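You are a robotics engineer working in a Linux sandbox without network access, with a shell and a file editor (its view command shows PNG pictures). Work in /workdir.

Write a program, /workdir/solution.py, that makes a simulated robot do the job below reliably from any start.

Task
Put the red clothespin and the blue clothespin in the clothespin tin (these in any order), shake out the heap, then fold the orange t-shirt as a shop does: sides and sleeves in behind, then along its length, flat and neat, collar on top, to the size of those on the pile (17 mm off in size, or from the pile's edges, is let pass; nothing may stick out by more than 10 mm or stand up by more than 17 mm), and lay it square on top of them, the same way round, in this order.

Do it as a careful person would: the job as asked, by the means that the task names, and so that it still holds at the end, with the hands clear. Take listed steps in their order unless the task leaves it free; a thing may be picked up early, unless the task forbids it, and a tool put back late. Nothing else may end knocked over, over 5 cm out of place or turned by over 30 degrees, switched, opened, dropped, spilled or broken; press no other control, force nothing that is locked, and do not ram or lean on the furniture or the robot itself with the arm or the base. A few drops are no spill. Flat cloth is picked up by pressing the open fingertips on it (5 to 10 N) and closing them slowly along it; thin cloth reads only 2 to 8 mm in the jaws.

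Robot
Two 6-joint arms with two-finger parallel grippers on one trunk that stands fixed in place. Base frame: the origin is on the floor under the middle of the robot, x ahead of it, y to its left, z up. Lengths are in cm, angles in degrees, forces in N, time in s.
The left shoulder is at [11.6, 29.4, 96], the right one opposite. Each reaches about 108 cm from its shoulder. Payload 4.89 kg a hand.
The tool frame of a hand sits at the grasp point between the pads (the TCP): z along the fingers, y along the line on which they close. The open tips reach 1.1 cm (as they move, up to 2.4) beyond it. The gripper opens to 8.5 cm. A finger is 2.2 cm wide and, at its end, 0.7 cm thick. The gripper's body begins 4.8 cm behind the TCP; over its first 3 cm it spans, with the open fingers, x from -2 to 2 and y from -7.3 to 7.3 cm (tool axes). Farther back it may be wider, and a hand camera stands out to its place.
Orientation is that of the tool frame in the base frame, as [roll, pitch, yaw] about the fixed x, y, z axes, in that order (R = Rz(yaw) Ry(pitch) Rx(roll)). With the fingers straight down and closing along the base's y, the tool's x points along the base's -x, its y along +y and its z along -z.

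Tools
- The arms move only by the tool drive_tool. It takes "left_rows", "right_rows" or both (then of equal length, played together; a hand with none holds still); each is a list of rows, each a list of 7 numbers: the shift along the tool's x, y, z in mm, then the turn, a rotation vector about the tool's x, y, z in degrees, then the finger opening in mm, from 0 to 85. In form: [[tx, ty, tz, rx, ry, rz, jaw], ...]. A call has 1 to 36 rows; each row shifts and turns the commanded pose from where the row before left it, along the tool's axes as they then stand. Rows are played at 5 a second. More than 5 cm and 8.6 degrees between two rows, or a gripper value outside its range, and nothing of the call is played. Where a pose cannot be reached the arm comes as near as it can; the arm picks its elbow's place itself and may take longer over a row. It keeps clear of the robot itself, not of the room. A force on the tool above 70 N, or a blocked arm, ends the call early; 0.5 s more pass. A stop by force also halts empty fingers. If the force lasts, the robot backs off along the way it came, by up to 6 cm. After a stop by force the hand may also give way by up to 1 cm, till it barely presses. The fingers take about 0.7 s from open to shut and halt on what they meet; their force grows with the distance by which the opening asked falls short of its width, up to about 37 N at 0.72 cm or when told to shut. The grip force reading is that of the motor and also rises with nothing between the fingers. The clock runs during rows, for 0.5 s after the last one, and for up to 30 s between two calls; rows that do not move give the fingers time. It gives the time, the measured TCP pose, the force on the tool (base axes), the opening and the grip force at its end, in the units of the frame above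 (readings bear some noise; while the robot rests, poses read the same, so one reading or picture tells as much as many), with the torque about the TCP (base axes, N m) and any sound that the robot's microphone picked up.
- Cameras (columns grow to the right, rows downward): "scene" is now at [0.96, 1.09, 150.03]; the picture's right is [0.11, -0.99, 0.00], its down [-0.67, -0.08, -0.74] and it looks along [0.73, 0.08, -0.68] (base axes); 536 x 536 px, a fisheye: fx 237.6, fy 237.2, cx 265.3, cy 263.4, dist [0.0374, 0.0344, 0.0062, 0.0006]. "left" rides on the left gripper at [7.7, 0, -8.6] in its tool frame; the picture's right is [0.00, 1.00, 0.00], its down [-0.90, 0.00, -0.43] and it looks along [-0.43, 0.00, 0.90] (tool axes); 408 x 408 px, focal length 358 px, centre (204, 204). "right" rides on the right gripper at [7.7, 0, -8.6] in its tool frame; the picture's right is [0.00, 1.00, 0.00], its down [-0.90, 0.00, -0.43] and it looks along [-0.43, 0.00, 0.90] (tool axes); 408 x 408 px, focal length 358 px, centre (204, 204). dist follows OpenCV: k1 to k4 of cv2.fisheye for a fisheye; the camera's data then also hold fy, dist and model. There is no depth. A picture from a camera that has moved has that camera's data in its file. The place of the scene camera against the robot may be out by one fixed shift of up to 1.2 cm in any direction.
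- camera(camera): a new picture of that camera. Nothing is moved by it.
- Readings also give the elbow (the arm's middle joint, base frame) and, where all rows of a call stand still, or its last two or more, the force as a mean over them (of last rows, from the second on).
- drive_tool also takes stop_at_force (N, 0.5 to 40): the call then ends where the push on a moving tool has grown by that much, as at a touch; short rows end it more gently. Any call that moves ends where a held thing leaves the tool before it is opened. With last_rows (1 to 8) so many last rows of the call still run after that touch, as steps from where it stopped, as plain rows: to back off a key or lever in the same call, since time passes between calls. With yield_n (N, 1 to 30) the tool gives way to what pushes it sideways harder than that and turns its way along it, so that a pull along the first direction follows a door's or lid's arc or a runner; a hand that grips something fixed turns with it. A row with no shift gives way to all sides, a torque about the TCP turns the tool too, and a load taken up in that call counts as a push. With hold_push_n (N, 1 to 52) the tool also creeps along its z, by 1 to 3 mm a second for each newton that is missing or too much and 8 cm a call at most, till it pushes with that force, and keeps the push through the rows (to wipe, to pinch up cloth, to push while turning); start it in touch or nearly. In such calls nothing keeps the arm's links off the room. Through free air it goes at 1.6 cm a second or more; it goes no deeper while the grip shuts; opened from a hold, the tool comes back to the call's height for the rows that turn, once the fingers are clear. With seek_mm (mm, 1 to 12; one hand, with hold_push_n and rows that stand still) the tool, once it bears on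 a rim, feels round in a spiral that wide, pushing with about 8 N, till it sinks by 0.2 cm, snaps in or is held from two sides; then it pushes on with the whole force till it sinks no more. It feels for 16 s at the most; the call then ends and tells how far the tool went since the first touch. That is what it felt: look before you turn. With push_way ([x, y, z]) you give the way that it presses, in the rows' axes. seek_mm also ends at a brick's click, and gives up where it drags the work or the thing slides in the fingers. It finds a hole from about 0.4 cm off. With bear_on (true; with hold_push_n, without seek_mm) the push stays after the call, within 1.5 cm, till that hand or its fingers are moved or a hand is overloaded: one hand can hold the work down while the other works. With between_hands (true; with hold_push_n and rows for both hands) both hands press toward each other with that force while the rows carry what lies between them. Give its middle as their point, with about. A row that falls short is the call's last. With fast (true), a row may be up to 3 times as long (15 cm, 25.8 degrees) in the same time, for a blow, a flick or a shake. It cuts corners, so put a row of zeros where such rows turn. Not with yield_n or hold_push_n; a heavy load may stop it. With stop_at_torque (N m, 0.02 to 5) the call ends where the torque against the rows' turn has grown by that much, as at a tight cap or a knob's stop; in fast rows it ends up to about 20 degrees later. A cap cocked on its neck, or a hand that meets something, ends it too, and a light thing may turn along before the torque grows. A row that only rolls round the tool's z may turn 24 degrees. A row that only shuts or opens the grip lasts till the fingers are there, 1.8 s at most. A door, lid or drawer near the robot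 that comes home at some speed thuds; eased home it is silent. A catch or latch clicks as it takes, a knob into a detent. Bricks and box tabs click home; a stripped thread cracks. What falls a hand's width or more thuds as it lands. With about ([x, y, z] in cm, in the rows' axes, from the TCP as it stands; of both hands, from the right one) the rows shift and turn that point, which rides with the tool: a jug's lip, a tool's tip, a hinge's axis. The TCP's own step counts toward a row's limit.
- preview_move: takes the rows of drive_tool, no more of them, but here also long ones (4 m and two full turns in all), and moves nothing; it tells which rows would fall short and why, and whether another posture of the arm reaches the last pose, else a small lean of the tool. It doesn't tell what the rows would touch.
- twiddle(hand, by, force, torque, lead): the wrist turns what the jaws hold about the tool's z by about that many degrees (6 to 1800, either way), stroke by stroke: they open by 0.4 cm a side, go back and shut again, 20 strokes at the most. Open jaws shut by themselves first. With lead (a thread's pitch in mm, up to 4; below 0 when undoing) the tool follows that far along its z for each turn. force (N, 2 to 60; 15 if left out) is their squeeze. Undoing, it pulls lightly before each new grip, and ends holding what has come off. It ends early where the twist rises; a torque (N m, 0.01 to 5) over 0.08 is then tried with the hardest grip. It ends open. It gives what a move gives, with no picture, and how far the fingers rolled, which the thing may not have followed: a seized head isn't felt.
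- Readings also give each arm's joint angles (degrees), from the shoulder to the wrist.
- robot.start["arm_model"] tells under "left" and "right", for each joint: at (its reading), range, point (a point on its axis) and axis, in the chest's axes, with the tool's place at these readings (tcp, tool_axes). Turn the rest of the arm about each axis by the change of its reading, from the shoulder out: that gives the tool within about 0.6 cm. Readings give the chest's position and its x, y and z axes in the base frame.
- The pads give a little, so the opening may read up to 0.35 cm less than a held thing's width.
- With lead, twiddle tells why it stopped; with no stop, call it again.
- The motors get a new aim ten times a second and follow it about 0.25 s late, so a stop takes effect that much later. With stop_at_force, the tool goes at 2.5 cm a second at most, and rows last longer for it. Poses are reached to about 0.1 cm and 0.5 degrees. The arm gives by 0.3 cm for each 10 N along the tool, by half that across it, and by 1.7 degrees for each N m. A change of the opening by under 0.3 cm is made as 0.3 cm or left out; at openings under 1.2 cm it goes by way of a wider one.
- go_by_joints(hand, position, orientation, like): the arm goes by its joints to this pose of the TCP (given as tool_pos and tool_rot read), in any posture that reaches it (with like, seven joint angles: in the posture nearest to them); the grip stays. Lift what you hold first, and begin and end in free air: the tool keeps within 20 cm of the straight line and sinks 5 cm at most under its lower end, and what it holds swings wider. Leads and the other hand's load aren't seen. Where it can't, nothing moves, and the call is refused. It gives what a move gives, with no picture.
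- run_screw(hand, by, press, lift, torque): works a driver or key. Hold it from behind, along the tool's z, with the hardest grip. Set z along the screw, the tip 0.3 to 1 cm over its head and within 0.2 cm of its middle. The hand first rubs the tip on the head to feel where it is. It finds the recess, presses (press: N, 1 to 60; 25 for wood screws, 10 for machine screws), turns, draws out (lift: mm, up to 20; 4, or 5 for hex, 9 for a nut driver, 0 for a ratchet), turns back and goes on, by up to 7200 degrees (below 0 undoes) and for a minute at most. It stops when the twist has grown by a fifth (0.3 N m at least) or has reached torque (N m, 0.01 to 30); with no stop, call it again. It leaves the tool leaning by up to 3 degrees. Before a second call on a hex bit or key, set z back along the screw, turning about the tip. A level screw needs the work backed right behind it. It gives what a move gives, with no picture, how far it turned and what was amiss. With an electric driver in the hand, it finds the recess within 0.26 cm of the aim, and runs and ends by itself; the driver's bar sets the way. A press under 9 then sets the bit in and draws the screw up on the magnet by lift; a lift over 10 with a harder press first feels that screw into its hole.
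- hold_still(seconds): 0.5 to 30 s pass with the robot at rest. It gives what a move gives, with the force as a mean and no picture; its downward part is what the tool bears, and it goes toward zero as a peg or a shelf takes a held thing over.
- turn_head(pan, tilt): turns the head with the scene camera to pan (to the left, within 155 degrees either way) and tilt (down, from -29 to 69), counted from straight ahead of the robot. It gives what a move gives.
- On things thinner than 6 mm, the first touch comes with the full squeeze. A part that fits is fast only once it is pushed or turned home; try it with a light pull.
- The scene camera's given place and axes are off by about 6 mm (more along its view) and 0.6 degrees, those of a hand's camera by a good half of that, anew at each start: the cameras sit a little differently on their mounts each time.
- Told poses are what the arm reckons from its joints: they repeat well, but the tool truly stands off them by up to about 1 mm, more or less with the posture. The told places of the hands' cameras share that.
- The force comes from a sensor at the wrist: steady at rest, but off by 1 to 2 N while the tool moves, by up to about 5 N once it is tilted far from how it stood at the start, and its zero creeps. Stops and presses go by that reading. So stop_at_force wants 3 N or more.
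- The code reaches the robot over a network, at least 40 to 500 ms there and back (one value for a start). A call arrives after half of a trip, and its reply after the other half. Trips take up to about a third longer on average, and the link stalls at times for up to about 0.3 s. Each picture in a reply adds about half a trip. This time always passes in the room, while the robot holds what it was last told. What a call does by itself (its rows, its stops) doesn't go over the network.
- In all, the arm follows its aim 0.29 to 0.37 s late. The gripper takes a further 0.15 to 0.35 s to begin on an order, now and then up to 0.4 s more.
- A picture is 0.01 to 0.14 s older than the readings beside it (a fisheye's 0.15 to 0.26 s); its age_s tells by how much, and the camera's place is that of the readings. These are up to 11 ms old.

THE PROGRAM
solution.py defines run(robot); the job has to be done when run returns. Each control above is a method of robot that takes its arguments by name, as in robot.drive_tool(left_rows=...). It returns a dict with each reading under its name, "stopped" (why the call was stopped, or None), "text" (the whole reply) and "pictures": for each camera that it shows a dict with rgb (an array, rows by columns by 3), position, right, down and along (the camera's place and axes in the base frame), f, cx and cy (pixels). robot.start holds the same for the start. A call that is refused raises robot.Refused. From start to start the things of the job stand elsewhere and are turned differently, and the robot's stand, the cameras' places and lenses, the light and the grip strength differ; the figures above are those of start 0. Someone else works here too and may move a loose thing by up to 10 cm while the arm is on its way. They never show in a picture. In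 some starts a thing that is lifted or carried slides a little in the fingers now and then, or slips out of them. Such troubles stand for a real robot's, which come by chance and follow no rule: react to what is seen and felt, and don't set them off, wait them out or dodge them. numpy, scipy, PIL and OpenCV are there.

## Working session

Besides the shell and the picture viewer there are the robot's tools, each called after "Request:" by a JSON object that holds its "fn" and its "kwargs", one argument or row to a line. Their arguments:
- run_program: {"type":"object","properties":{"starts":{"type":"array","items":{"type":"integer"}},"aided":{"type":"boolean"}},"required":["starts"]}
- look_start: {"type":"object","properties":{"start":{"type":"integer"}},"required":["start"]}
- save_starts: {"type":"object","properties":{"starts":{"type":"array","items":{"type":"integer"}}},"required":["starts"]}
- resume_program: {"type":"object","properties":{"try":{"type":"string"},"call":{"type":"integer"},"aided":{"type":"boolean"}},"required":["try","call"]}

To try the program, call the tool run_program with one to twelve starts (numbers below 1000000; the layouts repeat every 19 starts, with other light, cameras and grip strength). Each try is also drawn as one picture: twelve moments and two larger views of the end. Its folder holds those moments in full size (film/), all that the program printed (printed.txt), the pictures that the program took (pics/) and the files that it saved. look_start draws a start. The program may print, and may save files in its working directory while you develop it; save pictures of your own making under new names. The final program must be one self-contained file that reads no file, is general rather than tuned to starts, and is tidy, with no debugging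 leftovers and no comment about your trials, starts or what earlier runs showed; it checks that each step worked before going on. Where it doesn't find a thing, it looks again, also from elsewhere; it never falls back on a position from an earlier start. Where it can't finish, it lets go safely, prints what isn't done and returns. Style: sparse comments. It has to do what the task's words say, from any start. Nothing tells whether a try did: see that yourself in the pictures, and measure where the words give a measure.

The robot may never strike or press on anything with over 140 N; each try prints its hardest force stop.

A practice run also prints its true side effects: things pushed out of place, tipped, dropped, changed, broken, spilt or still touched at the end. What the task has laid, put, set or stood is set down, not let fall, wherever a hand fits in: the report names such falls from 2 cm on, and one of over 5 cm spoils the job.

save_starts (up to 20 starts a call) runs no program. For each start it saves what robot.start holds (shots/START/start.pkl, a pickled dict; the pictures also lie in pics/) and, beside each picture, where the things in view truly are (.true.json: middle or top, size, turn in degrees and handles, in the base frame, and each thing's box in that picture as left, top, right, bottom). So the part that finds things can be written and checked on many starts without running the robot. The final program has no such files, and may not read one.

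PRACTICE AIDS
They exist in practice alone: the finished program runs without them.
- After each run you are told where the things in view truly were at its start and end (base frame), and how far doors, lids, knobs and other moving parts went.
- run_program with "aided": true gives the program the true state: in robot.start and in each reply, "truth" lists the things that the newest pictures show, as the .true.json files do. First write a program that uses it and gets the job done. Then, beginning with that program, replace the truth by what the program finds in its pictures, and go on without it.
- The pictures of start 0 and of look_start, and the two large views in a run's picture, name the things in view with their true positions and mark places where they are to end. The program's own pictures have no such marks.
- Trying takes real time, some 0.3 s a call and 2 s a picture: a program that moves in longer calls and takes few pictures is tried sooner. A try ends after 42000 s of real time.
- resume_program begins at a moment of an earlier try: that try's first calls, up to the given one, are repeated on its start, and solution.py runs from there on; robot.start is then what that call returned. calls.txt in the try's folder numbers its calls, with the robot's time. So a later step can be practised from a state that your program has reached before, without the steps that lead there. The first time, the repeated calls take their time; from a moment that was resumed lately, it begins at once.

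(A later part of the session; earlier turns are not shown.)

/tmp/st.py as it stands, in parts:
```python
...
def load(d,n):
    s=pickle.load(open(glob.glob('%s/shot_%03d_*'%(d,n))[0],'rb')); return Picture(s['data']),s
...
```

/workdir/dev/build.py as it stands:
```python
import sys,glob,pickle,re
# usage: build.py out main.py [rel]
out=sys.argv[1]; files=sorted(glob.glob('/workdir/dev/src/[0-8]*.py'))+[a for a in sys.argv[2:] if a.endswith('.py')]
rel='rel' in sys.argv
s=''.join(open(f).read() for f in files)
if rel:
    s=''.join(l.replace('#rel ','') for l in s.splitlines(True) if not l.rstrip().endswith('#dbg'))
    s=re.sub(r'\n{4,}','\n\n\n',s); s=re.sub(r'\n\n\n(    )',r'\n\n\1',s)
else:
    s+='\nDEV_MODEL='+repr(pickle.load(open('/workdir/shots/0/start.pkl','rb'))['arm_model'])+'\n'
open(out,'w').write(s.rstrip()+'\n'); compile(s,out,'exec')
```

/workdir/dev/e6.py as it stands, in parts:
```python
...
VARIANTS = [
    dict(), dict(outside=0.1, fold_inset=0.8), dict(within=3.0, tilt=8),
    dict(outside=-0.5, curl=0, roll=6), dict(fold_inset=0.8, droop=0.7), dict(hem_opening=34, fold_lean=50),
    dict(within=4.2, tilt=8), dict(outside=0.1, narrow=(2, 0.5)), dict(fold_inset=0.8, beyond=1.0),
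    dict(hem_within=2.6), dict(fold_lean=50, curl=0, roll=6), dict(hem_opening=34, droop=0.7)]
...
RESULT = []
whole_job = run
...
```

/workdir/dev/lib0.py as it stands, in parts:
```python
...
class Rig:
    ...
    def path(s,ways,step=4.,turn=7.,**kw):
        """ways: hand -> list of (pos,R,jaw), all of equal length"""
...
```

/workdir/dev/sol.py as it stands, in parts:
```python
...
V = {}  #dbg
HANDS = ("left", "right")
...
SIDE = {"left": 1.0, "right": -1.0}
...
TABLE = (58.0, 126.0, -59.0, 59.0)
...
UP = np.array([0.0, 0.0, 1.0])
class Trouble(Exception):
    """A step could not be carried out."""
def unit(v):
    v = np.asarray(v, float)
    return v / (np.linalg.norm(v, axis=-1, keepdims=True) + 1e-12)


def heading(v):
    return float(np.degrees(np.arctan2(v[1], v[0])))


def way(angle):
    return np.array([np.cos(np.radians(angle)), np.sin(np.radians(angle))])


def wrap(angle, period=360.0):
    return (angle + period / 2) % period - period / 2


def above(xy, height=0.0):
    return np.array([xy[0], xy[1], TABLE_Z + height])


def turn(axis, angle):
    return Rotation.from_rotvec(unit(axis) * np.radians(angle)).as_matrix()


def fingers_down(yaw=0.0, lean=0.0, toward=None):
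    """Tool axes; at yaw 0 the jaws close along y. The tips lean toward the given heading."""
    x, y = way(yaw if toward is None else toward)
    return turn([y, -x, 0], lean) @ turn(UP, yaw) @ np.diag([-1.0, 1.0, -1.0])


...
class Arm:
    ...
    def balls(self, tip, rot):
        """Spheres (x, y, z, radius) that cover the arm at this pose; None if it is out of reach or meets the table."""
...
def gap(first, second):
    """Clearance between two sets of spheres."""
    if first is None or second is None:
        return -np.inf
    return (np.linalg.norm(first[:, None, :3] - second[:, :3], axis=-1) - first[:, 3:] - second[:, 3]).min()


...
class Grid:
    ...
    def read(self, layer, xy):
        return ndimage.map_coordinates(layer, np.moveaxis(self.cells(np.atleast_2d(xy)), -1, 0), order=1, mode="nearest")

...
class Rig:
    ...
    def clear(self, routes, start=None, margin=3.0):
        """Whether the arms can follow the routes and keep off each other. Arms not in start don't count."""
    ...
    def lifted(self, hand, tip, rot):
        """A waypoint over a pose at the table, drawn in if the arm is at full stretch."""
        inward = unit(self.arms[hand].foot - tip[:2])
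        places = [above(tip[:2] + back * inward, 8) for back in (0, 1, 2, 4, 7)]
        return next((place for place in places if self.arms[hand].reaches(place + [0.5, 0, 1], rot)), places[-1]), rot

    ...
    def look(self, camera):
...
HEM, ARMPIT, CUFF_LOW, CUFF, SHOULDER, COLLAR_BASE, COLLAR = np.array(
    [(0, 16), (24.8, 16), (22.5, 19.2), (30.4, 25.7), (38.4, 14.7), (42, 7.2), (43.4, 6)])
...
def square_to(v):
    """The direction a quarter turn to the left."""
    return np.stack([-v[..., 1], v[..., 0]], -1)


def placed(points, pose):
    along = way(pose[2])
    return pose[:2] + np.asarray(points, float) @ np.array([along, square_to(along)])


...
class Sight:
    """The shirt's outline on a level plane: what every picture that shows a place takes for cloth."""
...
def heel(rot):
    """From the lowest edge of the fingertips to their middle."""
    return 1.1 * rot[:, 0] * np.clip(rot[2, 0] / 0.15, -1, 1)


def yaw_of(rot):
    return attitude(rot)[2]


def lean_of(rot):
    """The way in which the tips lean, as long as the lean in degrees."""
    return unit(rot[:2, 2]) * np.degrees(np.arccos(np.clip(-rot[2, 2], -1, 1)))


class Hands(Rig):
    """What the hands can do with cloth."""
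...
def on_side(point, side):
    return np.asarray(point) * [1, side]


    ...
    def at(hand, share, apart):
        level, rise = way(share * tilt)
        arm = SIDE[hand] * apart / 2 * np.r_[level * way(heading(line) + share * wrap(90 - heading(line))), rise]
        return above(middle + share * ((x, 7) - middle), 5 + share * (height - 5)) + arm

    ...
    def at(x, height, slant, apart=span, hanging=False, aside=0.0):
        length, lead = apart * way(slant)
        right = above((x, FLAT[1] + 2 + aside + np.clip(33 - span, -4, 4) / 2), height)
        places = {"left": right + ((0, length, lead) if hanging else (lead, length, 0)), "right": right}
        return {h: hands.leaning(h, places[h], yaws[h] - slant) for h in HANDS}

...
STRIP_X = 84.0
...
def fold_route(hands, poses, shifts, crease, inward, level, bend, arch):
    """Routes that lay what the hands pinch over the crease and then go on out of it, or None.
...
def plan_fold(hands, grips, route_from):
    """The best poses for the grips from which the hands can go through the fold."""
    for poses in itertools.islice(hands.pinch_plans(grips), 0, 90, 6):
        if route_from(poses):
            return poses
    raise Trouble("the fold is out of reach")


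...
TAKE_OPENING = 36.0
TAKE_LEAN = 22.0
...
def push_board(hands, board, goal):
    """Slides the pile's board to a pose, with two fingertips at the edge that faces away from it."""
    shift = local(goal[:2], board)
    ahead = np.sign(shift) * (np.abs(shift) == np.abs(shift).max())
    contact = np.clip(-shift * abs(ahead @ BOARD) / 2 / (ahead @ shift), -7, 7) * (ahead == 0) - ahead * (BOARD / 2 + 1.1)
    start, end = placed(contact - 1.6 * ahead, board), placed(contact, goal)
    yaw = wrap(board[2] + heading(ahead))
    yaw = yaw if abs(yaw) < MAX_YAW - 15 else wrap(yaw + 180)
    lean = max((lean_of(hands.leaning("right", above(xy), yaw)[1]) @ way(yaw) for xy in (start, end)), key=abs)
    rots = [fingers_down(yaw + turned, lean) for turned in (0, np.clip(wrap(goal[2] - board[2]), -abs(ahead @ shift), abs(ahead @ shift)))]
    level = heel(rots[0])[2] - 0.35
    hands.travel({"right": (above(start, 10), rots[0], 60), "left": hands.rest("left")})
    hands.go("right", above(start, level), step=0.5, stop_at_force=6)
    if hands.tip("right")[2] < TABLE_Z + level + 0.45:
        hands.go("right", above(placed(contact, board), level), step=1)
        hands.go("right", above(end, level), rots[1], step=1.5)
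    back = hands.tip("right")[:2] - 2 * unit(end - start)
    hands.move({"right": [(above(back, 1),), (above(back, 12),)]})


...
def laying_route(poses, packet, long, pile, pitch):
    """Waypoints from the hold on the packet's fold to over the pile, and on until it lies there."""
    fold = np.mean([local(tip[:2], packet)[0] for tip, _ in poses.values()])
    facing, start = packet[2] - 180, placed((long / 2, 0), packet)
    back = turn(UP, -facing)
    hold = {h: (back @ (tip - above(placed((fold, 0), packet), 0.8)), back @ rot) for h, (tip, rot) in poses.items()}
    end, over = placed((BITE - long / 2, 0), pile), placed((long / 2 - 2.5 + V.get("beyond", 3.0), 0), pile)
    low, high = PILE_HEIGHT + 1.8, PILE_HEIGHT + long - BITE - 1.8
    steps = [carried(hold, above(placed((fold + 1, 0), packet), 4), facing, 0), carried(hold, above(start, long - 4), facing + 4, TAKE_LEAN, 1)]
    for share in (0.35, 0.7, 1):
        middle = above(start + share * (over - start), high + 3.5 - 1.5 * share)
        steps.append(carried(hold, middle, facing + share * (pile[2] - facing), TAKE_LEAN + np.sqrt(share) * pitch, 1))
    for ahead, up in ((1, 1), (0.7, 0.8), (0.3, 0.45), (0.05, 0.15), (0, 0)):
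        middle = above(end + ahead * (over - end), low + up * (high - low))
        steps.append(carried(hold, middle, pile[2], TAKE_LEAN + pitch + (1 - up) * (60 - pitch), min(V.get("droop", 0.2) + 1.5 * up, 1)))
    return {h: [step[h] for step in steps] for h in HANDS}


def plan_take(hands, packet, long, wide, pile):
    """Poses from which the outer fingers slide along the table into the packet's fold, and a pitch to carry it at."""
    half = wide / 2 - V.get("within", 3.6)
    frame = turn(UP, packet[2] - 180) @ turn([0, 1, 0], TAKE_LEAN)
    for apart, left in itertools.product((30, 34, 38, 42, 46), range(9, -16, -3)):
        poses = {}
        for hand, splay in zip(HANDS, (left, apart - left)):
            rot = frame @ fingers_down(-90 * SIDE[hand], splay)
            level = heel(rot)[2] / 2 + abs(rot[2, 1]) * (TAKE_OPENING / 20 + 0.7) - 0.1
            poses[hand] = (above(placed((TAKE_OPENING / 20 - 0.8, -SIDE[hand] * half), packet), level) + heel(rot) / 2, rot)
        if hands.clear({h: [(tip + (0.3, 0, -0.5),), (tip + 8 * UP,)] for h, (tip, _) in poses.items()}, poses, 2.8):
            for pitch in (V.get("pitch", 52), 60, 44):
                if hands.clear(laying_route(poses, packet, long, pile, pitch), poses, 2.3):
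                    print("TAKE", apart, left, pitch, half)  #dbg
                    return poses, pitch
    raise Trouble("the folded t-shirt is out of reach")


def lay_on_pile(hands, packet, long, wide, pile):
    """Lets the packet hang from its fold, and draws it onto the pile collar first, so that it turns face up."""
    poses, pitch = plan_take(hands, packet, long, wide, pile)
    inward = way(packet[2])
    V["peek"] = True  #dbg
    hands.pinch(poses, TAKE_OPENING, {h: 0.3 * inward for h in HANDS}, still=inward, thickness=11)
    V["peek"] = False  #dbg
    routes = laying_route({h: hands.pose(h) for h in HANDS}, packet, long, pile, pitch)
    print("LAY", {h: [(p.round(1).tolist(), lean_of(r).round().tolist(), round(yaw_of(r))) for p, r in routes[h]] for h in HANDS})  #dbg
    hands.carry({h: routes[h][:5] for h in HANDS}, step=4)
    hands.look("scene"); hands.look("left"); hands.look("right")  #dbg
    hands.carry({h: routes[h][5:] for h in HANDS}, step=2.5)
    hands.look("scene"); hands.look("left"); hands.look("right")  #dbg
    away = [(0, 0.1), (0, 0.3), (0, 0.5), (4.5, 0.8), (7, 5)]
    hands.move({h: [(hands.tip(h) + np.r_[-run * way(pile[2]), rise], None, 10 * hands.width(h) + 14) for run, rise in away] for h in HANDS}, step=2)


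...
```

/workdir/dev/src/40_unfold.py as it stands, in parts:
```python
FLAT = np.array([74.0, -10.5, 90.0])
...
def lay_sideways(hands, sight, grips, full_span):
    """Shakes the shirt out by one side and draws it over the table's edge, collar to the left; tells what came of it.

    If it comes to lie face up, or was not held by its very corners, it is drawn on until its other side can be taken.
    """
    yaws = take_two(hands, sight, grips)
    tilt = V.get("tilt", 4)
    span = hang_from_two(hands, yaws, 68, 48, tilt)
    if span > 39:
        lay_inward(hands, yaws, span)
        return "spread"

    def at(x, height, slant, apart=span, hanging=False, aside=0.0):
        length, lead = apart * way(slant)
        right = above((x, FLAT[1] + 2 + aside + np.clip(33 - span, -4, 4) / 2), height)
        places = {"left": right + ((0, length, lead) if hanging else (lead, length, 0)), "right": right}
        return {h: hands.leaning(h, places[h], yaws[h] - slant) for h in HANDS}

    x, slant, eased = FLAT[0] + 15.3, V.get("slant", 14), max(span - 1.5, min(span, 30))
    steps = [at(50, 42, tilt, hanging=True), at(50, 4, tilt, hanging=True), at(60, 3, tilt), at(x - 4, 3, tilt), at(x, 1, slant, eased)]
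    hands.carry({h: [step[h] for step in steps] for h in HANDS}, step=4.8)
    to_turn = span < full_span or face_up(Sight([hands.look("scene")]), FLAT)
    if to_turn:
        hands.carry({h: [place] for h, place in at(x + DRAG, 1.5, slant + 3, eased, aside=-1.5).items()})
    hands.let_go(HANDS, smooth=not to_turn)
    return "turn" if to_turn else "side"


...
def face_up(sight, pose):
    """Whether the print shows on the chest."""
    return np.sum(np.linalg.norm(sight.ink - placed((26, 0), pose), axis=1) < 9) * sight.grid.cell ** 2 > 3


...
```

View /tmp/o.png

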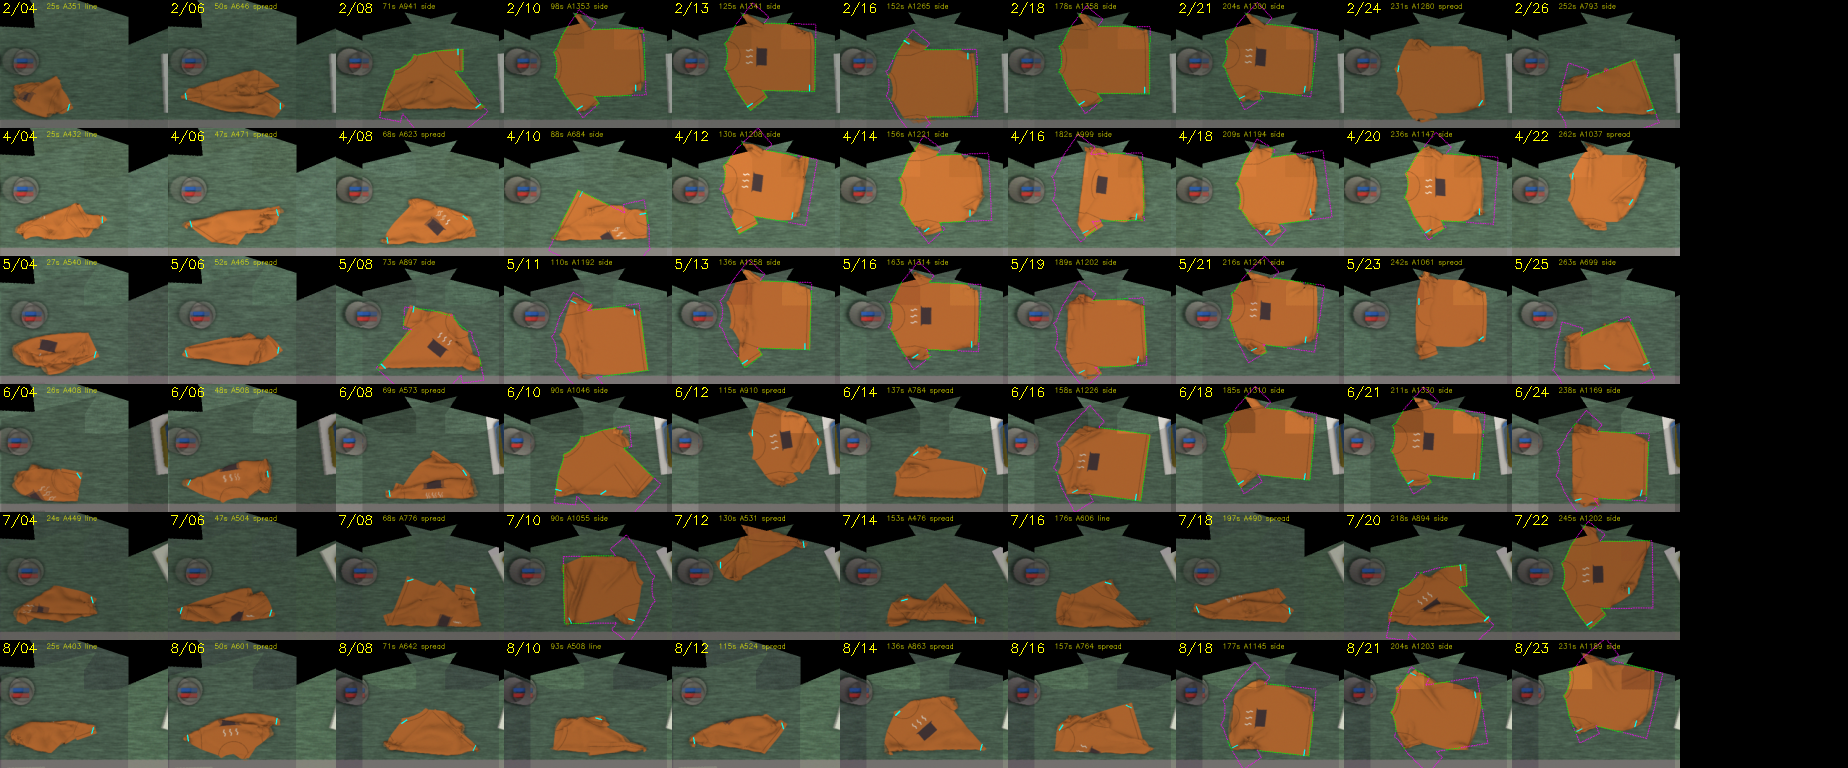

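```bash
cd /workdir/dev; python3 - <<'E'
s=open('src/40_unfold.py').read()
s=s.replace('''    to_turn = span < full_span or face_up(Sight([hands.look("scene")]), FLAT)
    if to_turn:
''','''    sight = Sight([hands.look("scene")])
    to_turn = span < full_span or face_up(sight, FLAT)
    print("LAID", face_up(sight, FLAT), sight.points[:, 0].min().round(1), to_turn)  #dbg
    if to_turn and sight.points[:, 0].min() < TABLE[0] + 2:
''')
open('src/40_unfold.py','w').write(s)
E
cat > e7.py <<'E'
import os
exec(open('/workdir/dev/e6.py').read())
def experiment(robot, k):
    V.update(dict(limit=4.0, rounds=1, after=after)); V.update(VARIANTS[k % 12]); V.update(eval(os.environ.get('VV','{}')))
    if k % 2: globals()['EDGE_LIMIT'] = 0.1; globals()['PATIENCE'] = 150
    else: globals()['PATIENCE'] = 50
    whole_job(robot)
    return RESULT, robot.pile
E
time python3 sim.py e7.py "state='ready',pins_done=True,bend=.9,kc=.12,ky=.15,th=.38" 4 5 6 7 8 9 2>&1 | sed 's/np.float64//g'; grep -h "anew\|Not done\|STACK\|^PILE" /tmp/m/start[4-9]/log.txt
```

```text
4 t121 busy22 real27 grips6 ([], (array([ 84.48567722, -39.49739281]), -89.0)) []
5 t172 busy35 real38 grips8 ([((21.6), (22.3), [0.9, 1.3], (-9.5)), ((21.6), (22.3), [0.9, 1.3], (-9.4))], (array([ 87.14102685, -39.10781817]), -92.0)) []
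6 t169 busy35 real36 grips8 ([((23.0), (21.5), [-0.4, 0.5], (4.0)), ((22.9), (21.5), [-0.5, 0.5], (4.2))], (array([ 87.20067104, -29.92934883]), -83.0)) []
7 t183 busy22 real26 grips6 ([], (array([ 89.62519325, -34.5828956 ]), -62.0)) []
8 t169 busy34 real37 grips8 ([((20.6), (19.3), [-1.5, 0.4], (-0.6)), ((20.6), (19.3), [-1.5, 0.3], (-0.6))], (array([ 83.00900001, -37.40039963]), -107.0)) []
9 t201 busy47 real45 grips9 ([((20.4), (20.0), [-2.0, 0.4], (-1.2)), ((20.4), (20.0), [-2.0, 0.4], (-1.2))], (array([ 79.54618605, -41.85169255]), -103.0)) []
PILE [ 84.8  -39.51] 0.5 21.8 18.4 None
PILE [ 84.78 -39.51] 0.5 21.8 18.4 None
PILE [ 82.53 -17.02] 0.0 21.9 18.6 None
PILE [ 82.5  -17.02] 0.0 22.0 18.6 None
PILE [ 84.7  -39.51] 0.6 21.8 18.4 None
Not done: folding the t-shirt onto the pile (the folded t-shirt is out of reach)
PILE [ 87.29 -39.11] -2.1 21.7 18.3 None
PILE [ 87.3  -39.11] -1.9 21.7 18.3 None
PILE [ 82.48 -16.98] -1.8 21.7 18.4 None
STACK [21.6 22.3] [[3.2, 4.7], [-0.4, 1.5], [2.3, 1.2], [-1.3, -2.0]] None
Not done: folding the t-shirt onto the pile (the t-shirt does not lie square on the pile)
PILE [ 87.4  -29.89] 7.1 21.7 18.4 None
PILE [ 87.4 -29.9] 7.0 21.7 18.3 None
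PILE [ 82.52 -17.03] 7.0 21.8 18.3 None
STACK [22.9 21.5] [[-1.6, 0.9], [-0.0, -1.7], [-0.9, 2.7], [0.7, -0.0]] None
Not done: folding the t-shirt onto the pile (the t-shirt does not lie square on the pile)
PILE [ 89.71 -34.54] 28.0 21.7 18.2 None
PILE [ 89.72 -34.53] 27.9 21.7 18.2 None
PILE [ 79.41 -17.98] 28.0 21.7 18.2 None
PILE [ 81.94 -13.29] 28.0 21.7 18.2 None
PILE [ 85.91 -16.94] 28.0 21.7 18.2 None
PILE [ 82.16 -21.06] 28.0 21.7 18.2 None
PILE [ 78.9  -16.66] 27.9 21.7 18.2 None
PILE [ 78.93 -16.65] 28.0 21.7 18.2 None
PILE [ 89.85 -34.63] 28.0 21.7 18.2 None
Not done: folding the t-shirt onto the pile (the pile's board does not slide into place)
PILE [ 83.22 -37.48] -17.0 21.8 18.2 None
PILE [ 83.26 -37.48] -17.0 21.7 18.2 None
PILE [ 82.61 -16.92] -17.0 21.7 18.2 None
STACK [20.6 19.3] [[-0.6, 0.8], [-0.8, 0.1], [-2.2, 0.6], [-2.4, -0.1]] None
Not done: folding the t-shirt onto the pile (the t-shirt does not lie square on the pile)
PILE [ 79.72 -41.9 ] -13.0 21.8 18.3 None
PILE [ 79.72 -41.9 ] -13.1 21.7 18.2 None
PILE [ 82.6  -16.96] -13.1 21.8 18.3 None
STACK [20.4 20. ] [[-0.9, 1.2], [-1.3, -0.1], [-2.7, 0.8], [-3.1, -0.5]] None
PILE [ 82.58 -16.96] -13.1 21.8 18.3 None
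PILE [ 79.67 -41.83] -13.0 21.8 18.3 None
Not done: folding the t-shirt onto the pile (the t-shirt does not lie square on the pile)
real	1m50.309s
user	3m26.013s
sys	0m2.173s
```

```bash
cd /workdir/dev; python3 - <<'E'
s=open('src/60_stack.py').read()
s=s.replace('''    start, end = placed(contact - 1.6 * ahead, board), placed(contact, goal)
''','''    twist = np.clip(wrap(goal[2] - board[2]), -ahead @ shift, ahead @ shift)
    start, end = placed(contact - 1.6 * ahead, board), placed(contact, np.r_[goal[:2], board[2] + twist])
''').replace("for turned in (0, np.clip(wrap(goal[2] - board[2]), -abs(ahead @ shift), abs(ahead @ shift)))]","for turned in (0, twist)]")
open('src/60_stack.py','w').write(s)
E
python3 build.py sol.py; grep -h "PACKET\|TAKE" /tmp/m/start[4-9]/log.txt
cat > /tmp/pt.py <<'E'
import sys,pickle,io,contextlib,time; sys.path.insert(0,'/workdir/dev')
from sol import *
from multiprocessing import Pool
class R: start=pickle.load(open('/workdir/shots/0/start.pkl','rb'))
h=Hands(R)
def one(c):
    o=io.StringIO(); t=time.time()
    with contextlib.redirect_stdout(o):
        try: plan_take(h,np.array([c[0],9,c[1]]),22,c[2],np.array([c[3],-17,c[4]]))
        except Trouble: print('FAIL')
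    return c,o.getvalue().strip()[:16],round(time.time()-t,1)
C=[(x,a,w,px,pa) for x in(83,86) for a in(88,95,103) for w in(16.5,18) for px,pa in((82.5,-17),(82.5,0),(81,18))]
for r in Pool(2).map(one,C): print(*r)
E
time python3 /tmp/pt.py
```

```text
PACKET [83.3 10.5 96.4] [ 9.4 -9.4]
PACKET [82.   9.4 92.3] [ 9.8 -9.9]
TAKE 30 -9 52 6.2366153400991085
PACKET [81.4 10.3 89.9] [ 9.1 -8.7]
TAKE 38 -3 52 4.698222430607086
PACKET [82.6 10.1 95.3] [ 9.4 -9.3]
PACKET [81.7  9.9 90.4] [ 9.1 -9.1]
TAKE 34 -6 52 5.468860786848195
PACKET [81.2 10.9 90.3] [ 8.1 -8.6]
TAKE 38 -3 52 4.744913620564821
(83, 88, 16.5, 82.5, -17) FAIL 1.1
(83, 88, 16.5, 82.5, 0) FAIL 1.0
(83, 88, 16.5, 81, 18) FAIL 1.2
(83, 88, 18, 82.5, -17) FAIL 1.8
(83, 88, 18, 82.5, 0) FAIL 1.8
(83, 88, 18, 81, 18) FAIL 1.9
(83, 95, 16.5, 82.5, -17) TAKE 38 -6 52 4. 0.3
(83, 95, 16.5, 82.5, 0) TAKE 38 -6 52 4. 0.4
(83, 95, 16.5, 81, 18) TAKE 38 -6 52 4. 0.4
(83, 95, 18, 82.5, -17) TAKE 34 -9 52 5. 0.5
(83, 95, 18, 82.5, 0) TAKE 34 -9 52 5. 0.5
(83, 95, 18, 81, 18) TAKE 34 -9 52 5. 0.5
(83, 103, 16.5, 82.5, -17) TAKE 34 -6 52 4. 0.3
(83, 103, 16.5, 82.5, 0) TAKE 34 -6 52 4. 0.3
(83, 103, 16.5, 81, 18) TAKE 34 -6 52 4. 0.3
(83, 103, 18, 82.5, -17) TAKE 30 -9 52 5. 0.2
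(83, 103, 18, 82.5, 0) TAKE 30 -9 52 5. 0.2
(83, 103, 18, 81, 18) TAKE 30 -9 52 5. 0.2
(86, 88, 16.5, 82.5, -17) FAIL 0.7
(86, 88, 16.5, 82.5, 0) FAIL 0.7
(86, 88, 16.5, 81, 18) FAIL 0.7
(86, 88, 18, 82.5, -17) FAIL 0.7
(86, 88, 18, 82.5, 0) FAIL 0.7
(86, 88, 18, 81, 18) FAIL 0.7
(86, 95, 16.5, 82.5, -17) FAIL 0.7
(86, 95, 16.5, 82.5, 0) FAIL 0.7
(86, 95, 16.5, 81, 18) FAIL 0.7
(86, 95, 18, 82.5, -17) FAIL 0.7
(86, 95, 18, 82.5, 0) FAIL 0.7
(86, 95, 18, 81, 18) FAIL 0.7
(86, 103, 16.5, 82.5, -17) FAIL 0.7
(86, 103, 16.5, 82.5, 0) FAIL 0.7
(86, 103, 16.5, 81, 18) FAIL 0.7
(86, 103, 18, 82.5, -17) FAIL 0.7
(86, 103, 18, 82.5, 0) FAIL 0.7
(86, 103, 18, 81, 18) FAIL 0.7
real	0m14.664s
user	0m25.869s
sys	0m0.127s
```

```bash
cd /workdir/dev; python3 - <<'E'
s=open('src/60_stack.py').read()
a=s.index("def plan_take("); b=s.index("def lay_on_pile(")
s=s[:a]+'''def plan_take(hands, packet, long, wide, pile):
    """Poses from which the outer fingers slide along the table into the packet's fold, and a pitch to carry it at."""
    half = wide / 2 - V.get("within", 3.6)
    for skew, apart, left in itertools.product((0, 5, 10, 14), range(18, 47, 4), range(9, -22, -3)):
        poses = {}
        for hand, splay in zip(HANDS, (left, apart - left)):
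            rot = turn(UP, packet[2] - 180) @ turn([0, 1, 0], TAKE_LEAN - SIDE[hand] * skew) @ fingers_down(-90 * SIDE[hand], splay)
            level = heel(rot)[2] / 2 + abs(rot[2, 1]) * (TAKE_OPENING / 20 + 0.7) - 0.1
            poses[hand] = (above(placed((TAKE_OPENING / 20 - 0.8, -SIDE[hand] * half), packet), level) + heel(rot) / 2, rot)
        if hands.clear({h: [(tip + (0.3, 0, -0.5),), hands.lifted(h, tip, rot)] for h, (tip, rot) in poses.items()}, poses, 2.8):
            for pitch in (V.get("pitch", 52), 60, 44):
                if hands.clear(laying_route(poses, packet, long, pile, pitch), poses, 2.3):
                    print("TAKE", skew, apart, left, pitch, half)  #dbg
                    return poses, pitch
            if V.get("why"): print("route", skew, apart, left)  #dbg
    raise Trouble("the folded t-shirt is out of reach")


'''+s[b:]
open('src/60_stack.py','w').write(s)
E
python3 build.py sol.py; sed -i "s/o.getvalue().strip()\[:16\]/o.getvalue().strip().replace('\\\\n',';')[-70:]/; s/^h=Hands(R)/h=Hands(R); V['why']=1/; s/for x in(83,86)/for x in(84,86)/; s/for w in(16.5,18)/for w in(17.5,)/" /tmp/pt.py; time python3 /tmp/pt.py
```

```text
(84, 88, 17.5, 82.5, -17)  14 42 3;route 14 42 0;route 14 42 -3;route 14 46 3;route 14 46 0;FAIL 11.8
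(84, 88, 17.5, 82.5, 0) 0 -6;route 10 34 0;route 10 34 -3;route 10 34 -6;TAKE 10 34 -9 52 5.15 7.4
(84, 88, 17.5, 81, 18) 0 -6;route 10 34 0;route 10 34 -3;route 10 34 -6;TAKE 10 34 -9 52 5.15 8.3
(84, 95, 17.5, 82.5, -17) route 0 34 -6;TAKE 0 34 -9 52 5.15 1.6
(84, 95, 17.5, 82.5, 0) route 0 34 -6;TAKE 0 34 -9 52 5.15 1.6
(84, 95, 17.5, 81, 18) route 0 34 -6;TAKE 0 34 -9 52 5.15 1.5
(84, 103, 17.5, 82.5, -17) TAKE 0 34 -9 52 5.15 1.4
(84, 103, 17.5, 82.5, 0) TAKE 0 34 -9 52 5.15 1.4
(84, 103, 17.5, 81, 18) TAKE 0 34 -9 52 5.15 1.4
(86, 88, 17.5, 82.5, -17) 4 -9;route 14 34 -12;route 14 38 -3;route 14 38 -6;route 14 42 -3;FAIL 10.6
(86, 88, 17.5, 82.5, 0) -6;route 10 30 -6;route 10 34 -6;route 10 34 -9;TAKE 10 34 -12 52 5.15 7.0
(86, 88, 17.5, 81, 18) -6;route 10 30 -6;route 10 34 -6;route 10 34 -9;TAKE 10 34 -12 52 5.15 7.4
(86, 95, 17.5, 82.5, -17) 4 -9;route 14 34 -12;route 14 38 -3;route 14 38 -6;route 14 42 -3;FAIL 11.1
(86, 95, 17.5, 82.5, 0) route 5 34 -9;route 10 26 -6;route 10 30 -6;TAKE 10 30 -9 52 5.15 6.8
(86, 95, 17.5, 81, 18) route 5 34 -9;route 10 26 -6;route 10 30 -6;TAKE 10 30 -9 52 5.15 6.4
(86, 103, 17.5, 82.5, -17) 4 -9;route 14 34 -12;route 14 38 -3;route 14 38 -6;route 14 42 -3;FAIL 12.1
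(86, 103, 17.5, 82.5, 0) TAKE 10 26 -6 52 5.15 5.8
(86, 103, 17.5, 81, 18) TAKE 10 26 -6 52 5.15 5.8
real	0m58.509s
user	1m49.043s
sys	0m0.120s
```

```bash
cd /workdir/dev; cat > /tmp/pt2.py <<'E'
import sys,pickle; sys.path.insert(0,'/workdir/dev')
from sol import *
class R: start=pickle.load(open('/workdir/shots/0/start.pkl','rb'))
h=Hands(R)
for packet,pile,skew,apart,left in (((86,9,95),(82.5,-17,-17),10,30,-9),((86,9,95),(82.5,-17,-17),10,34,-12),((84,9,88),(82.5,-17,0),5,34,-6),((84,9,95),(82.5,-17,0),0,34,-6)):
    packet,pile=np.array(packet,float),np.array(pile,float); half=5.15; poses={}
    for hand, splay in zip(HANDS, (left, apart - left)):
        rot = turn(UP, packet[2] - 180) @ turn([0, 1, 0], TAKE_LEAN - SIDE[hand] * skew) @ fingers_down(-90 * SIDE[hand], splay)
        level = heel(rot)[2] / 2 + abs(rot[2, 1]) * (TAKE_OPENING / 20 + 0.7) - 0.1
        poses[hand] = (above(placed((TAKE_OPENING / 20 - 0.8, -SIDE[hand] * half), packet), level) + heel(rot) / 2, rot)
    for pitch in (44,52,60):
        r=laying_route(poses,packet,22,pile,pitch); o=[]
        for a,b in zip(r['left'],r['right']):
            A,B=h.arms['left'].balls(*a),h.arms['right'].balls(*b)
            o.append('L' if A is None else 'R' if B is None else round(float(gap(A,B)),1))
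        print(packet,pile[2],skew,apart,left,pitch,o)
E
python3 /tmp/pt2.py
```

```text
[86.  9. 95.] -17.0 10 30 -9 44 [3.3, 7.6, 7.6, 7.6, 7.5, 7.5, 7.5, 7.4, 6.7, 'L']
[86.  9. 95.] -17.0 10 30 -9 52 [3.3, 7.6, 7.6, 7.5, 7.5, 7.5, 7.5, 7.4, 6.7, 'L']
[86.  9. 95.] -17.0 10 30 -9 60 [3.3, 7.6, 7.6, 7.5, 7.5, 7.5, 7.5, 7.4, 6.7, 'L']
[86.  9. 95.] -17.0 10 34 -12 44 [3.7, 7.7, 7.7, 7.6, 7.6, 7.6, 7.6, 7.5, 6.5, 'L']
[86.  9. 95.] -17.0 10 34 -12 52 [3.7, 7.7, 7.7, 7.6, 7.6, 7.6, 7.6, 7.5, 6.5, 'L']
[86.  9. 95.] -17.0 10 34 -12 60 [3.7, 7.7, 7.7, 7.6, 7.6, 7.6, 7.6, 7.4, 6.5, 'L']
[84.  9. 88.] 0.0 5 34 -6 44 [3.2, 'L', 7.5, 7.6, 7.5, 7.5, 7.5, 7.4, 7.0, 6.7]
[84.  9. 88.] 0.0 5 34 -6 52 [3.2, 'L', 7.6, 7.5, 7.5, 7.5, 7.5, 7.4, 7.0, 6.7]
[84.  9. 88.] 0.0 5 34 -6 60 [3.2, 'L', 7.6, 7.5, 7.5, 7.5, 7.5, 7.4, 7.0, 6.7]
[84.  9. 95.] 0.0 0 34 -6 44 [3.4, 'L', 7.6, 7.6, 7.6, 7.5, 7.6, 7.4, 7.0, 6.7]
[84.  9. 95.] 0.0 0 34 -6 52 [3.4, 'L', 7.6, 7.6, 7.5, 7.5, 7.5, 7.4, 7.0, 6.7]
[84.  9. 95.] 0.0 0 34 -6 60 [3.4, 'L', 7.6, 7.5, 7.5, 7.5, 7.5, 7.4, 7.0, 6.7]
```

```bash
cd /workdir/dev; python3 - <<'E'
s=open('src/60_stack.py').read()
s=s.replace("facing, start = packet[2] - 180, placed((long / 2, 0), packet)\n","facing, start = packet[2] - 180, placed((long / 2, np.clip(packet[0] - 81.5, 0, 3)), packet)\n")
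s=s.replace("TAKE_LEAN + pitch + (1 - up) * (60 - pitch)","TAKE_LEAN + pitch + 8 * (1 - up)")
s=s.replace('for pitch in (V.get("pitch", 52), 60, 44):','for pitch in (52, 44, 58):')
s=s.replace("itertools.product((0, 5, 10, 14), range(18, 47, 4), range(9, -22, -3))","itertools.product((0, 6, 12), range(26, 47, 4), range(6, -19, -3))")
open('src/60_stack.py','w').write(s)
E
python3 build.py sol.py; sed -i "s/V\['why'\]=1/pass/; s/for x in(84,86)/for x in(80,84,86.5)/; s/for w in(17.5,)/for w in(17,)/; s/(88,95,103)/(86,95,105)/" /tmp/pt.py; python3 /tmp/pt.py | cut -c1-60 | paste - - -
cat > /tmp/fr.py <<'E'
# reach of the three folds over shirt poses
import sys,pickle,time; sys.path.insert(0,'/workdir/dev')
from sol import *
from multiprocessing import Pool
class R: start=pickle.load(open('/workdir/shots/0/start.pkl','rb'))
h=Hands(R)
def one(c):
    pose=np.array(c,float); out=[]; marks=np.array([0,40.]); widths=np.array([14.7,17.7]); t=time.time()
    for side in(-1,1):
        drag=max(STRIP_X-placed((30,0),pose)[0],0) if side<0 else 0
        a,b=placed(np.c_[marks,side*widths/2],pose); inward=-side*square_to(unit(b-a))
        grips={k:(placed(on_side(p,side),pose),heading(inward),-90*SIDE[k]) for k,p in(('left',CUFF+(-.5,-2.1)),('right',HEM+(1.5,-1.4)))}
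        try: p=plan_fold(h,grips,lambda p:fold_route(h,p,{k:-drag*inward for k in HANDS},a-drag*inward,inward,2,.8,10)); out.append([round(np.linalg.norm(lean_of(r))) for _,r in p.values()])
        except Trouble: out.append('FAIL')
        pose[:2]-=drag*inward
    inward=way(pose[2]); grips={k:(placed((.9,s*5.8),pose),pose[2],90*s-90,2.) for k,s in zip(HANDS,(-1,1))}
    try: p=plan_fold(h,grips,lambda p:fold_route(h,p,{k:0 for k in HANDS},placed((21.2,0),pose),inward,3,1.6,15)); out.append([(round(yaw_of(r)),round(lean_of(r)[0])) for _,r in p.values()])
    except Trouble: out.append('FAIL')
    return c,pose.round(1).tolist(),out,round(time.time()-t)
for r in Pool(2).map(one,[(x+20*np.sin(np.radians(a-90)),y,a) for x in(71,78) for y in(-13,-8) for a in(82,90,96,103)]): print(*r)
E
python3 /tmp/fr.py
```

```text
(80, 86, 17, 82.5, -17) TAKE 0 38 -6 52 4.9 2.3	(80, 86, 17, 82.5, 0) TAKE 0 38 -6 52 4.9 2.3	(80, 86, 17, 81, 18) TAKE 0 38 -6 52 4.9 2.6
(80, 95, 17, 82.5, -17) TAKE 0 34 0 52 4.9 0.6	(80, 95, 17, 82.5, 0) TAKE 0 34 0 52 4.9 0.6	(80, 95, 17, 81, 18) TAKE 0 34 0 52 4.9 0.6
(80, 105, 17, 82.5, -17) TAKE 0 30 0 52 4.9 0.3	(80, 105, 17, 82.5, 0) TAKE 0 30 0 52 4.9 0.3	(80, 105, 17, 81, 18) TAKE 0 30 0 52 4.9 0.3
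(84, 86, 17, 82.5, -17) TAKE 6 34 -6 52 4.9 2.7	(84, 86, 17, 82.5, 0) TAKE 6 34 -6 52 4.9 2.7	(84, 86, 17, 81, 18) TAKE 6 34 -6 52 4.9 2.9
(84, 95, 17, 82.5, -17) TAKE 0 34 -6 52 4.9 0.7	(84, 95, 17, 82.5, 0) TAKE 0 34 -6 52 4.9 0.6	(84, 95, 17, 81, 18) TAKE 0 34 -6 52 4.9 0.6
(84, 105, 17, 82.5, -17) TAKE 0 34 -9 52 4.9 0.7	(84, 105, 17, 82.5, 0) TAKE 0 34 -9 52 4.9 0.8	(84, 105, 17, 81, 18) TAKE 0 34 -9 52 4.9 0.8
(86.5, 86, 17, 82.5, -17) TAKE 12 30 -6 44 4.9 3.7	(86.5, 86, 17, 82.5, 0) TAKE 12 30 -6 44 4.9 3.4	(86.5, 86, 17, 81, 18) TAKE 12 30 -6 52 4.9 4.1
(86.5, 95, 17, 82.5, -17) TAKE 6 34 -9 52 4.9 2.3	(86.5, 95, 17, 82.5, 0) TAKE 6 34 -9 52 4.9 2.3	(86.5, 95, 17, 81, 18) TAKE 6 34 -9 52 4.9 2.4
(86.5, 105, 17, 82.5, -17) TAKE 12 26 -6 44 4.9 3.8	(86.5, 105, 17, 82.5, 0) TAKE 12 26 -6 44 4.9 3.7	(86.5, 105, 17, 81, 18) TAKE 12 26 -6 52 4.9 3.8
(np.float64(68.21653798079869), -13, 82) [79.6, -15.0, 82.0] [[24, 0], [0, 0], [(-83, 3), (-8, 40)]] 3
(np.float64(71.0), -13, 90) [84.0, -13.5, 90.0] [[16, 0], [0, 0], [(-75, 8), (0, 32)]] 3
(np.float64(73.09056926535307), -13, 96) [87.1, -12.1, 96.0] [[0, 0], [0, 0], [(-69, 14), (6, 40)]] 2
(np.float64(75.4990210868773), -13, 103) [90.5, -10.1, 103.0] [[0, 0], [0, 0], [(-62, 19), (13, 39)]] 3
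(np.float64(68.21653798079869), -8, 82) [79.6, -10.0, 82.0] [[16, 0], [0, 0], [(-83, 2), (-8, 40)]] 3
(np.float64(71.0), -8, 90) [84.0, -8.5, 90.0] [[0, 0], [0, 0], [(-45, 11), (15, 39)]] 3
(np.float64(73.09056926535307), -8, 96) [87.1, -7.1, 96.0] [[0, 0], [0, 0], [(-54, 14), (6, 40)]] 3
(np.float64(75.4990210868773), -8, 103) [90.5, -5.1, 103.0] [[0, 16], [0, 0], [(-32, 20), (28, 35)]] 3
(np.float64(75.21653798079869), -13, 82) [79.8, -13.8, 82.0] [[32, 0], [0, 0], [(-83, 3), (-8, 40)]] 3
(np.float64(78.0), -13, 90) [84.0, -13.2, 90.0] [[32, 8], [0, 0], [(-60, 12), (0, 40)]] 3
(np.float64(80.09056926535307), -13, 96) [87.1, -12.5, 96.0] [[32, 16], [0, 0], [(-69, 14), (6, 40)]] 3
(np.float64(82.4990210868773), -13, 103) [90.6, -11.4, 103.0] [[16, 24], [0, 0], [(-62, 19), (13, 39)]] 3
(np.float64(75.21653798079869), -8, 82) [79.8, -8.8, 82.0] [[40, 0], [0, 0], [(-83, 2), (-8, 40)]] 3
(np.float64(78.0), -8, 90) [84.0, -8.2, 90.0] [[32, 16], [0, 0], [(-45, 11), (15, 39)]] 3
(np.float64(80.09056926535307), -8, 96) [87.1, -7.5, 96.0] [[32, 24], [0, 0], [(-54, 14), (6, 40)]] 3
(np.float64(82.4990210868773), -8, 103) [90.6, -6.4, 103.0] [[24, 32], [0, 0], [(-62, 15), (13, 31)]] 3
```

```bash
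cd /workdir; python3 dev/build.py solution.py dev/e6.py dev/devmain.py && rm -rf dev/src_009 && cp -r dev/src dev/src_009 && tail -42 solution.py | cut -c1-200 | head -36; cd dev; timeout 200 python3 sim.py e7.py "state='ready',pins_done=True,bend=.9,kc=.12,ky=.15,th=.38" 4 26 2>&1 | sed 's/np.float64//g'; grep -h "anew\|Not done\|STACK\|^PILE\|TAKE" /tmp/m/start{4,26}/log.txt
```

```text
        tip, rot = h.plan_pinch({"right": (placed((u, v), pile), pile[2] + 90)})["right"]
        h.travel({"right": (tip + 12 * UP, rot, 45), "left": h.rest("left")})
        h.move({"right": [(tip + (PILE_HEIGHT + z) * UP,) for z in (4, 2, 1.2, 0.9)]})
        h.move({"right": [(tip + 12 * UP,)]})


def after(h, pile, size):
    length, width = size - 0.45
    RESULT.append(report(h, pile, length, width, "laid"))
    print("TRUTH", h.truth.get("orange t-shirt"))
    if time.time() - T0 < 8600:
        side_push(h, pile, width)
        RESULT.append(report(h, pile, length, width, "pushed"))
        print("TRUTH", h.truth.get("orange t-shirt"))
    if time.time() - T0 < 8800:
        pat(h, pile)


RESULT = []
whole_job = run


def experiment(robot, k):
    V.update(dict(limit=4.0, leeway=0.3, wall=7000, retry_wall=5500, rounds=12, after=after, shuts=[SHUTS[k % 6], SHUTS[(k + 1 + k // 6) % 6]])); V.update(VARIANTS[k % 12]); print(V)
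    if hasattr(robot, "skip_pins") and isinstance(robot.skip_pins, bool):
        V.pop("shuts")
    whole_job(robot)
    return RESULT

import sys, traceback
STARTS=[[51.56, 47.58, 108.7], [48.02, 35.55, 104.77], [46.96, 37.92, 108.81], [49.77, 42.37, 105.94], [44.55, 42.95, 105.82], [50.48, 53.3, 101.81], [60.03, 42.79, 105.07], [62.37, 47.93, 101.67], [6
def run(robot):
    real=sys.stdout; sys.stdout=open('log.txt','w',buffering=1)
    k=int(np.argmin(np.linalg.norm(np.array(STARTS)-robot.start['left_tool_pos'],axis=1)))
    try:
        experiment(robot,k)
4 t170 busy35 real39 grips8 ([((20.3), (19.0), [-1.5, 0.6], (0.1)), ((20.3), (19.0), [-1.5, 0.6], (-0.0))], (array([ 84.44879452, -39.50534719]), -89.0)) []
26 t185 busy36 real40 grips8 ([((20.7), (18.7), [-1.7, 0.4], (3.8)), ((20.7), (18.7), [-1.7, 0.4], (3.7))], (array([ 89.58568801, -34.60316464]), -62.0)) []
PILE [ 84.8  -39.51] 0.5 21.8 18.4 None
PILE [ 84.78 -39.51] 0.5 21.8 18.4 None
PILE [ 82.53 -17.02] 0.0 21.9 18.6 None
TAKE 0 30 -6 44 5.788986161715211
STACK [20.3 19. ] [[-0.5, 0.7], [-0.5, 0.5], [-2.4, 0.7], [-2.5, 0.5]] None
Not done: folding the t-shirt onto the pile (the t-shirt does not lie square on the pile)
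PILE [ 89.72 -34.52] 28.0 21.7 18.2 None
PILE [ 89.73 -34.53] 28.1 21.7 18.2 None
PILE [ 79.4  -17.98] 28.0 21.7 18.2 None
PILE [ 82.42 -16.11] 28.1 21.7 18.2 None
TAKE 0 30 -6 52 6.198245913958701
STACK [20.7 18.7] [[-1.5, -0.3], [-0.3, -0.3], [-3.0, 1.1], [-1.8, 1.1]] None
Not done: folding the t-shirt onto the pile (the t-shirt does not lie square on the pile)
```

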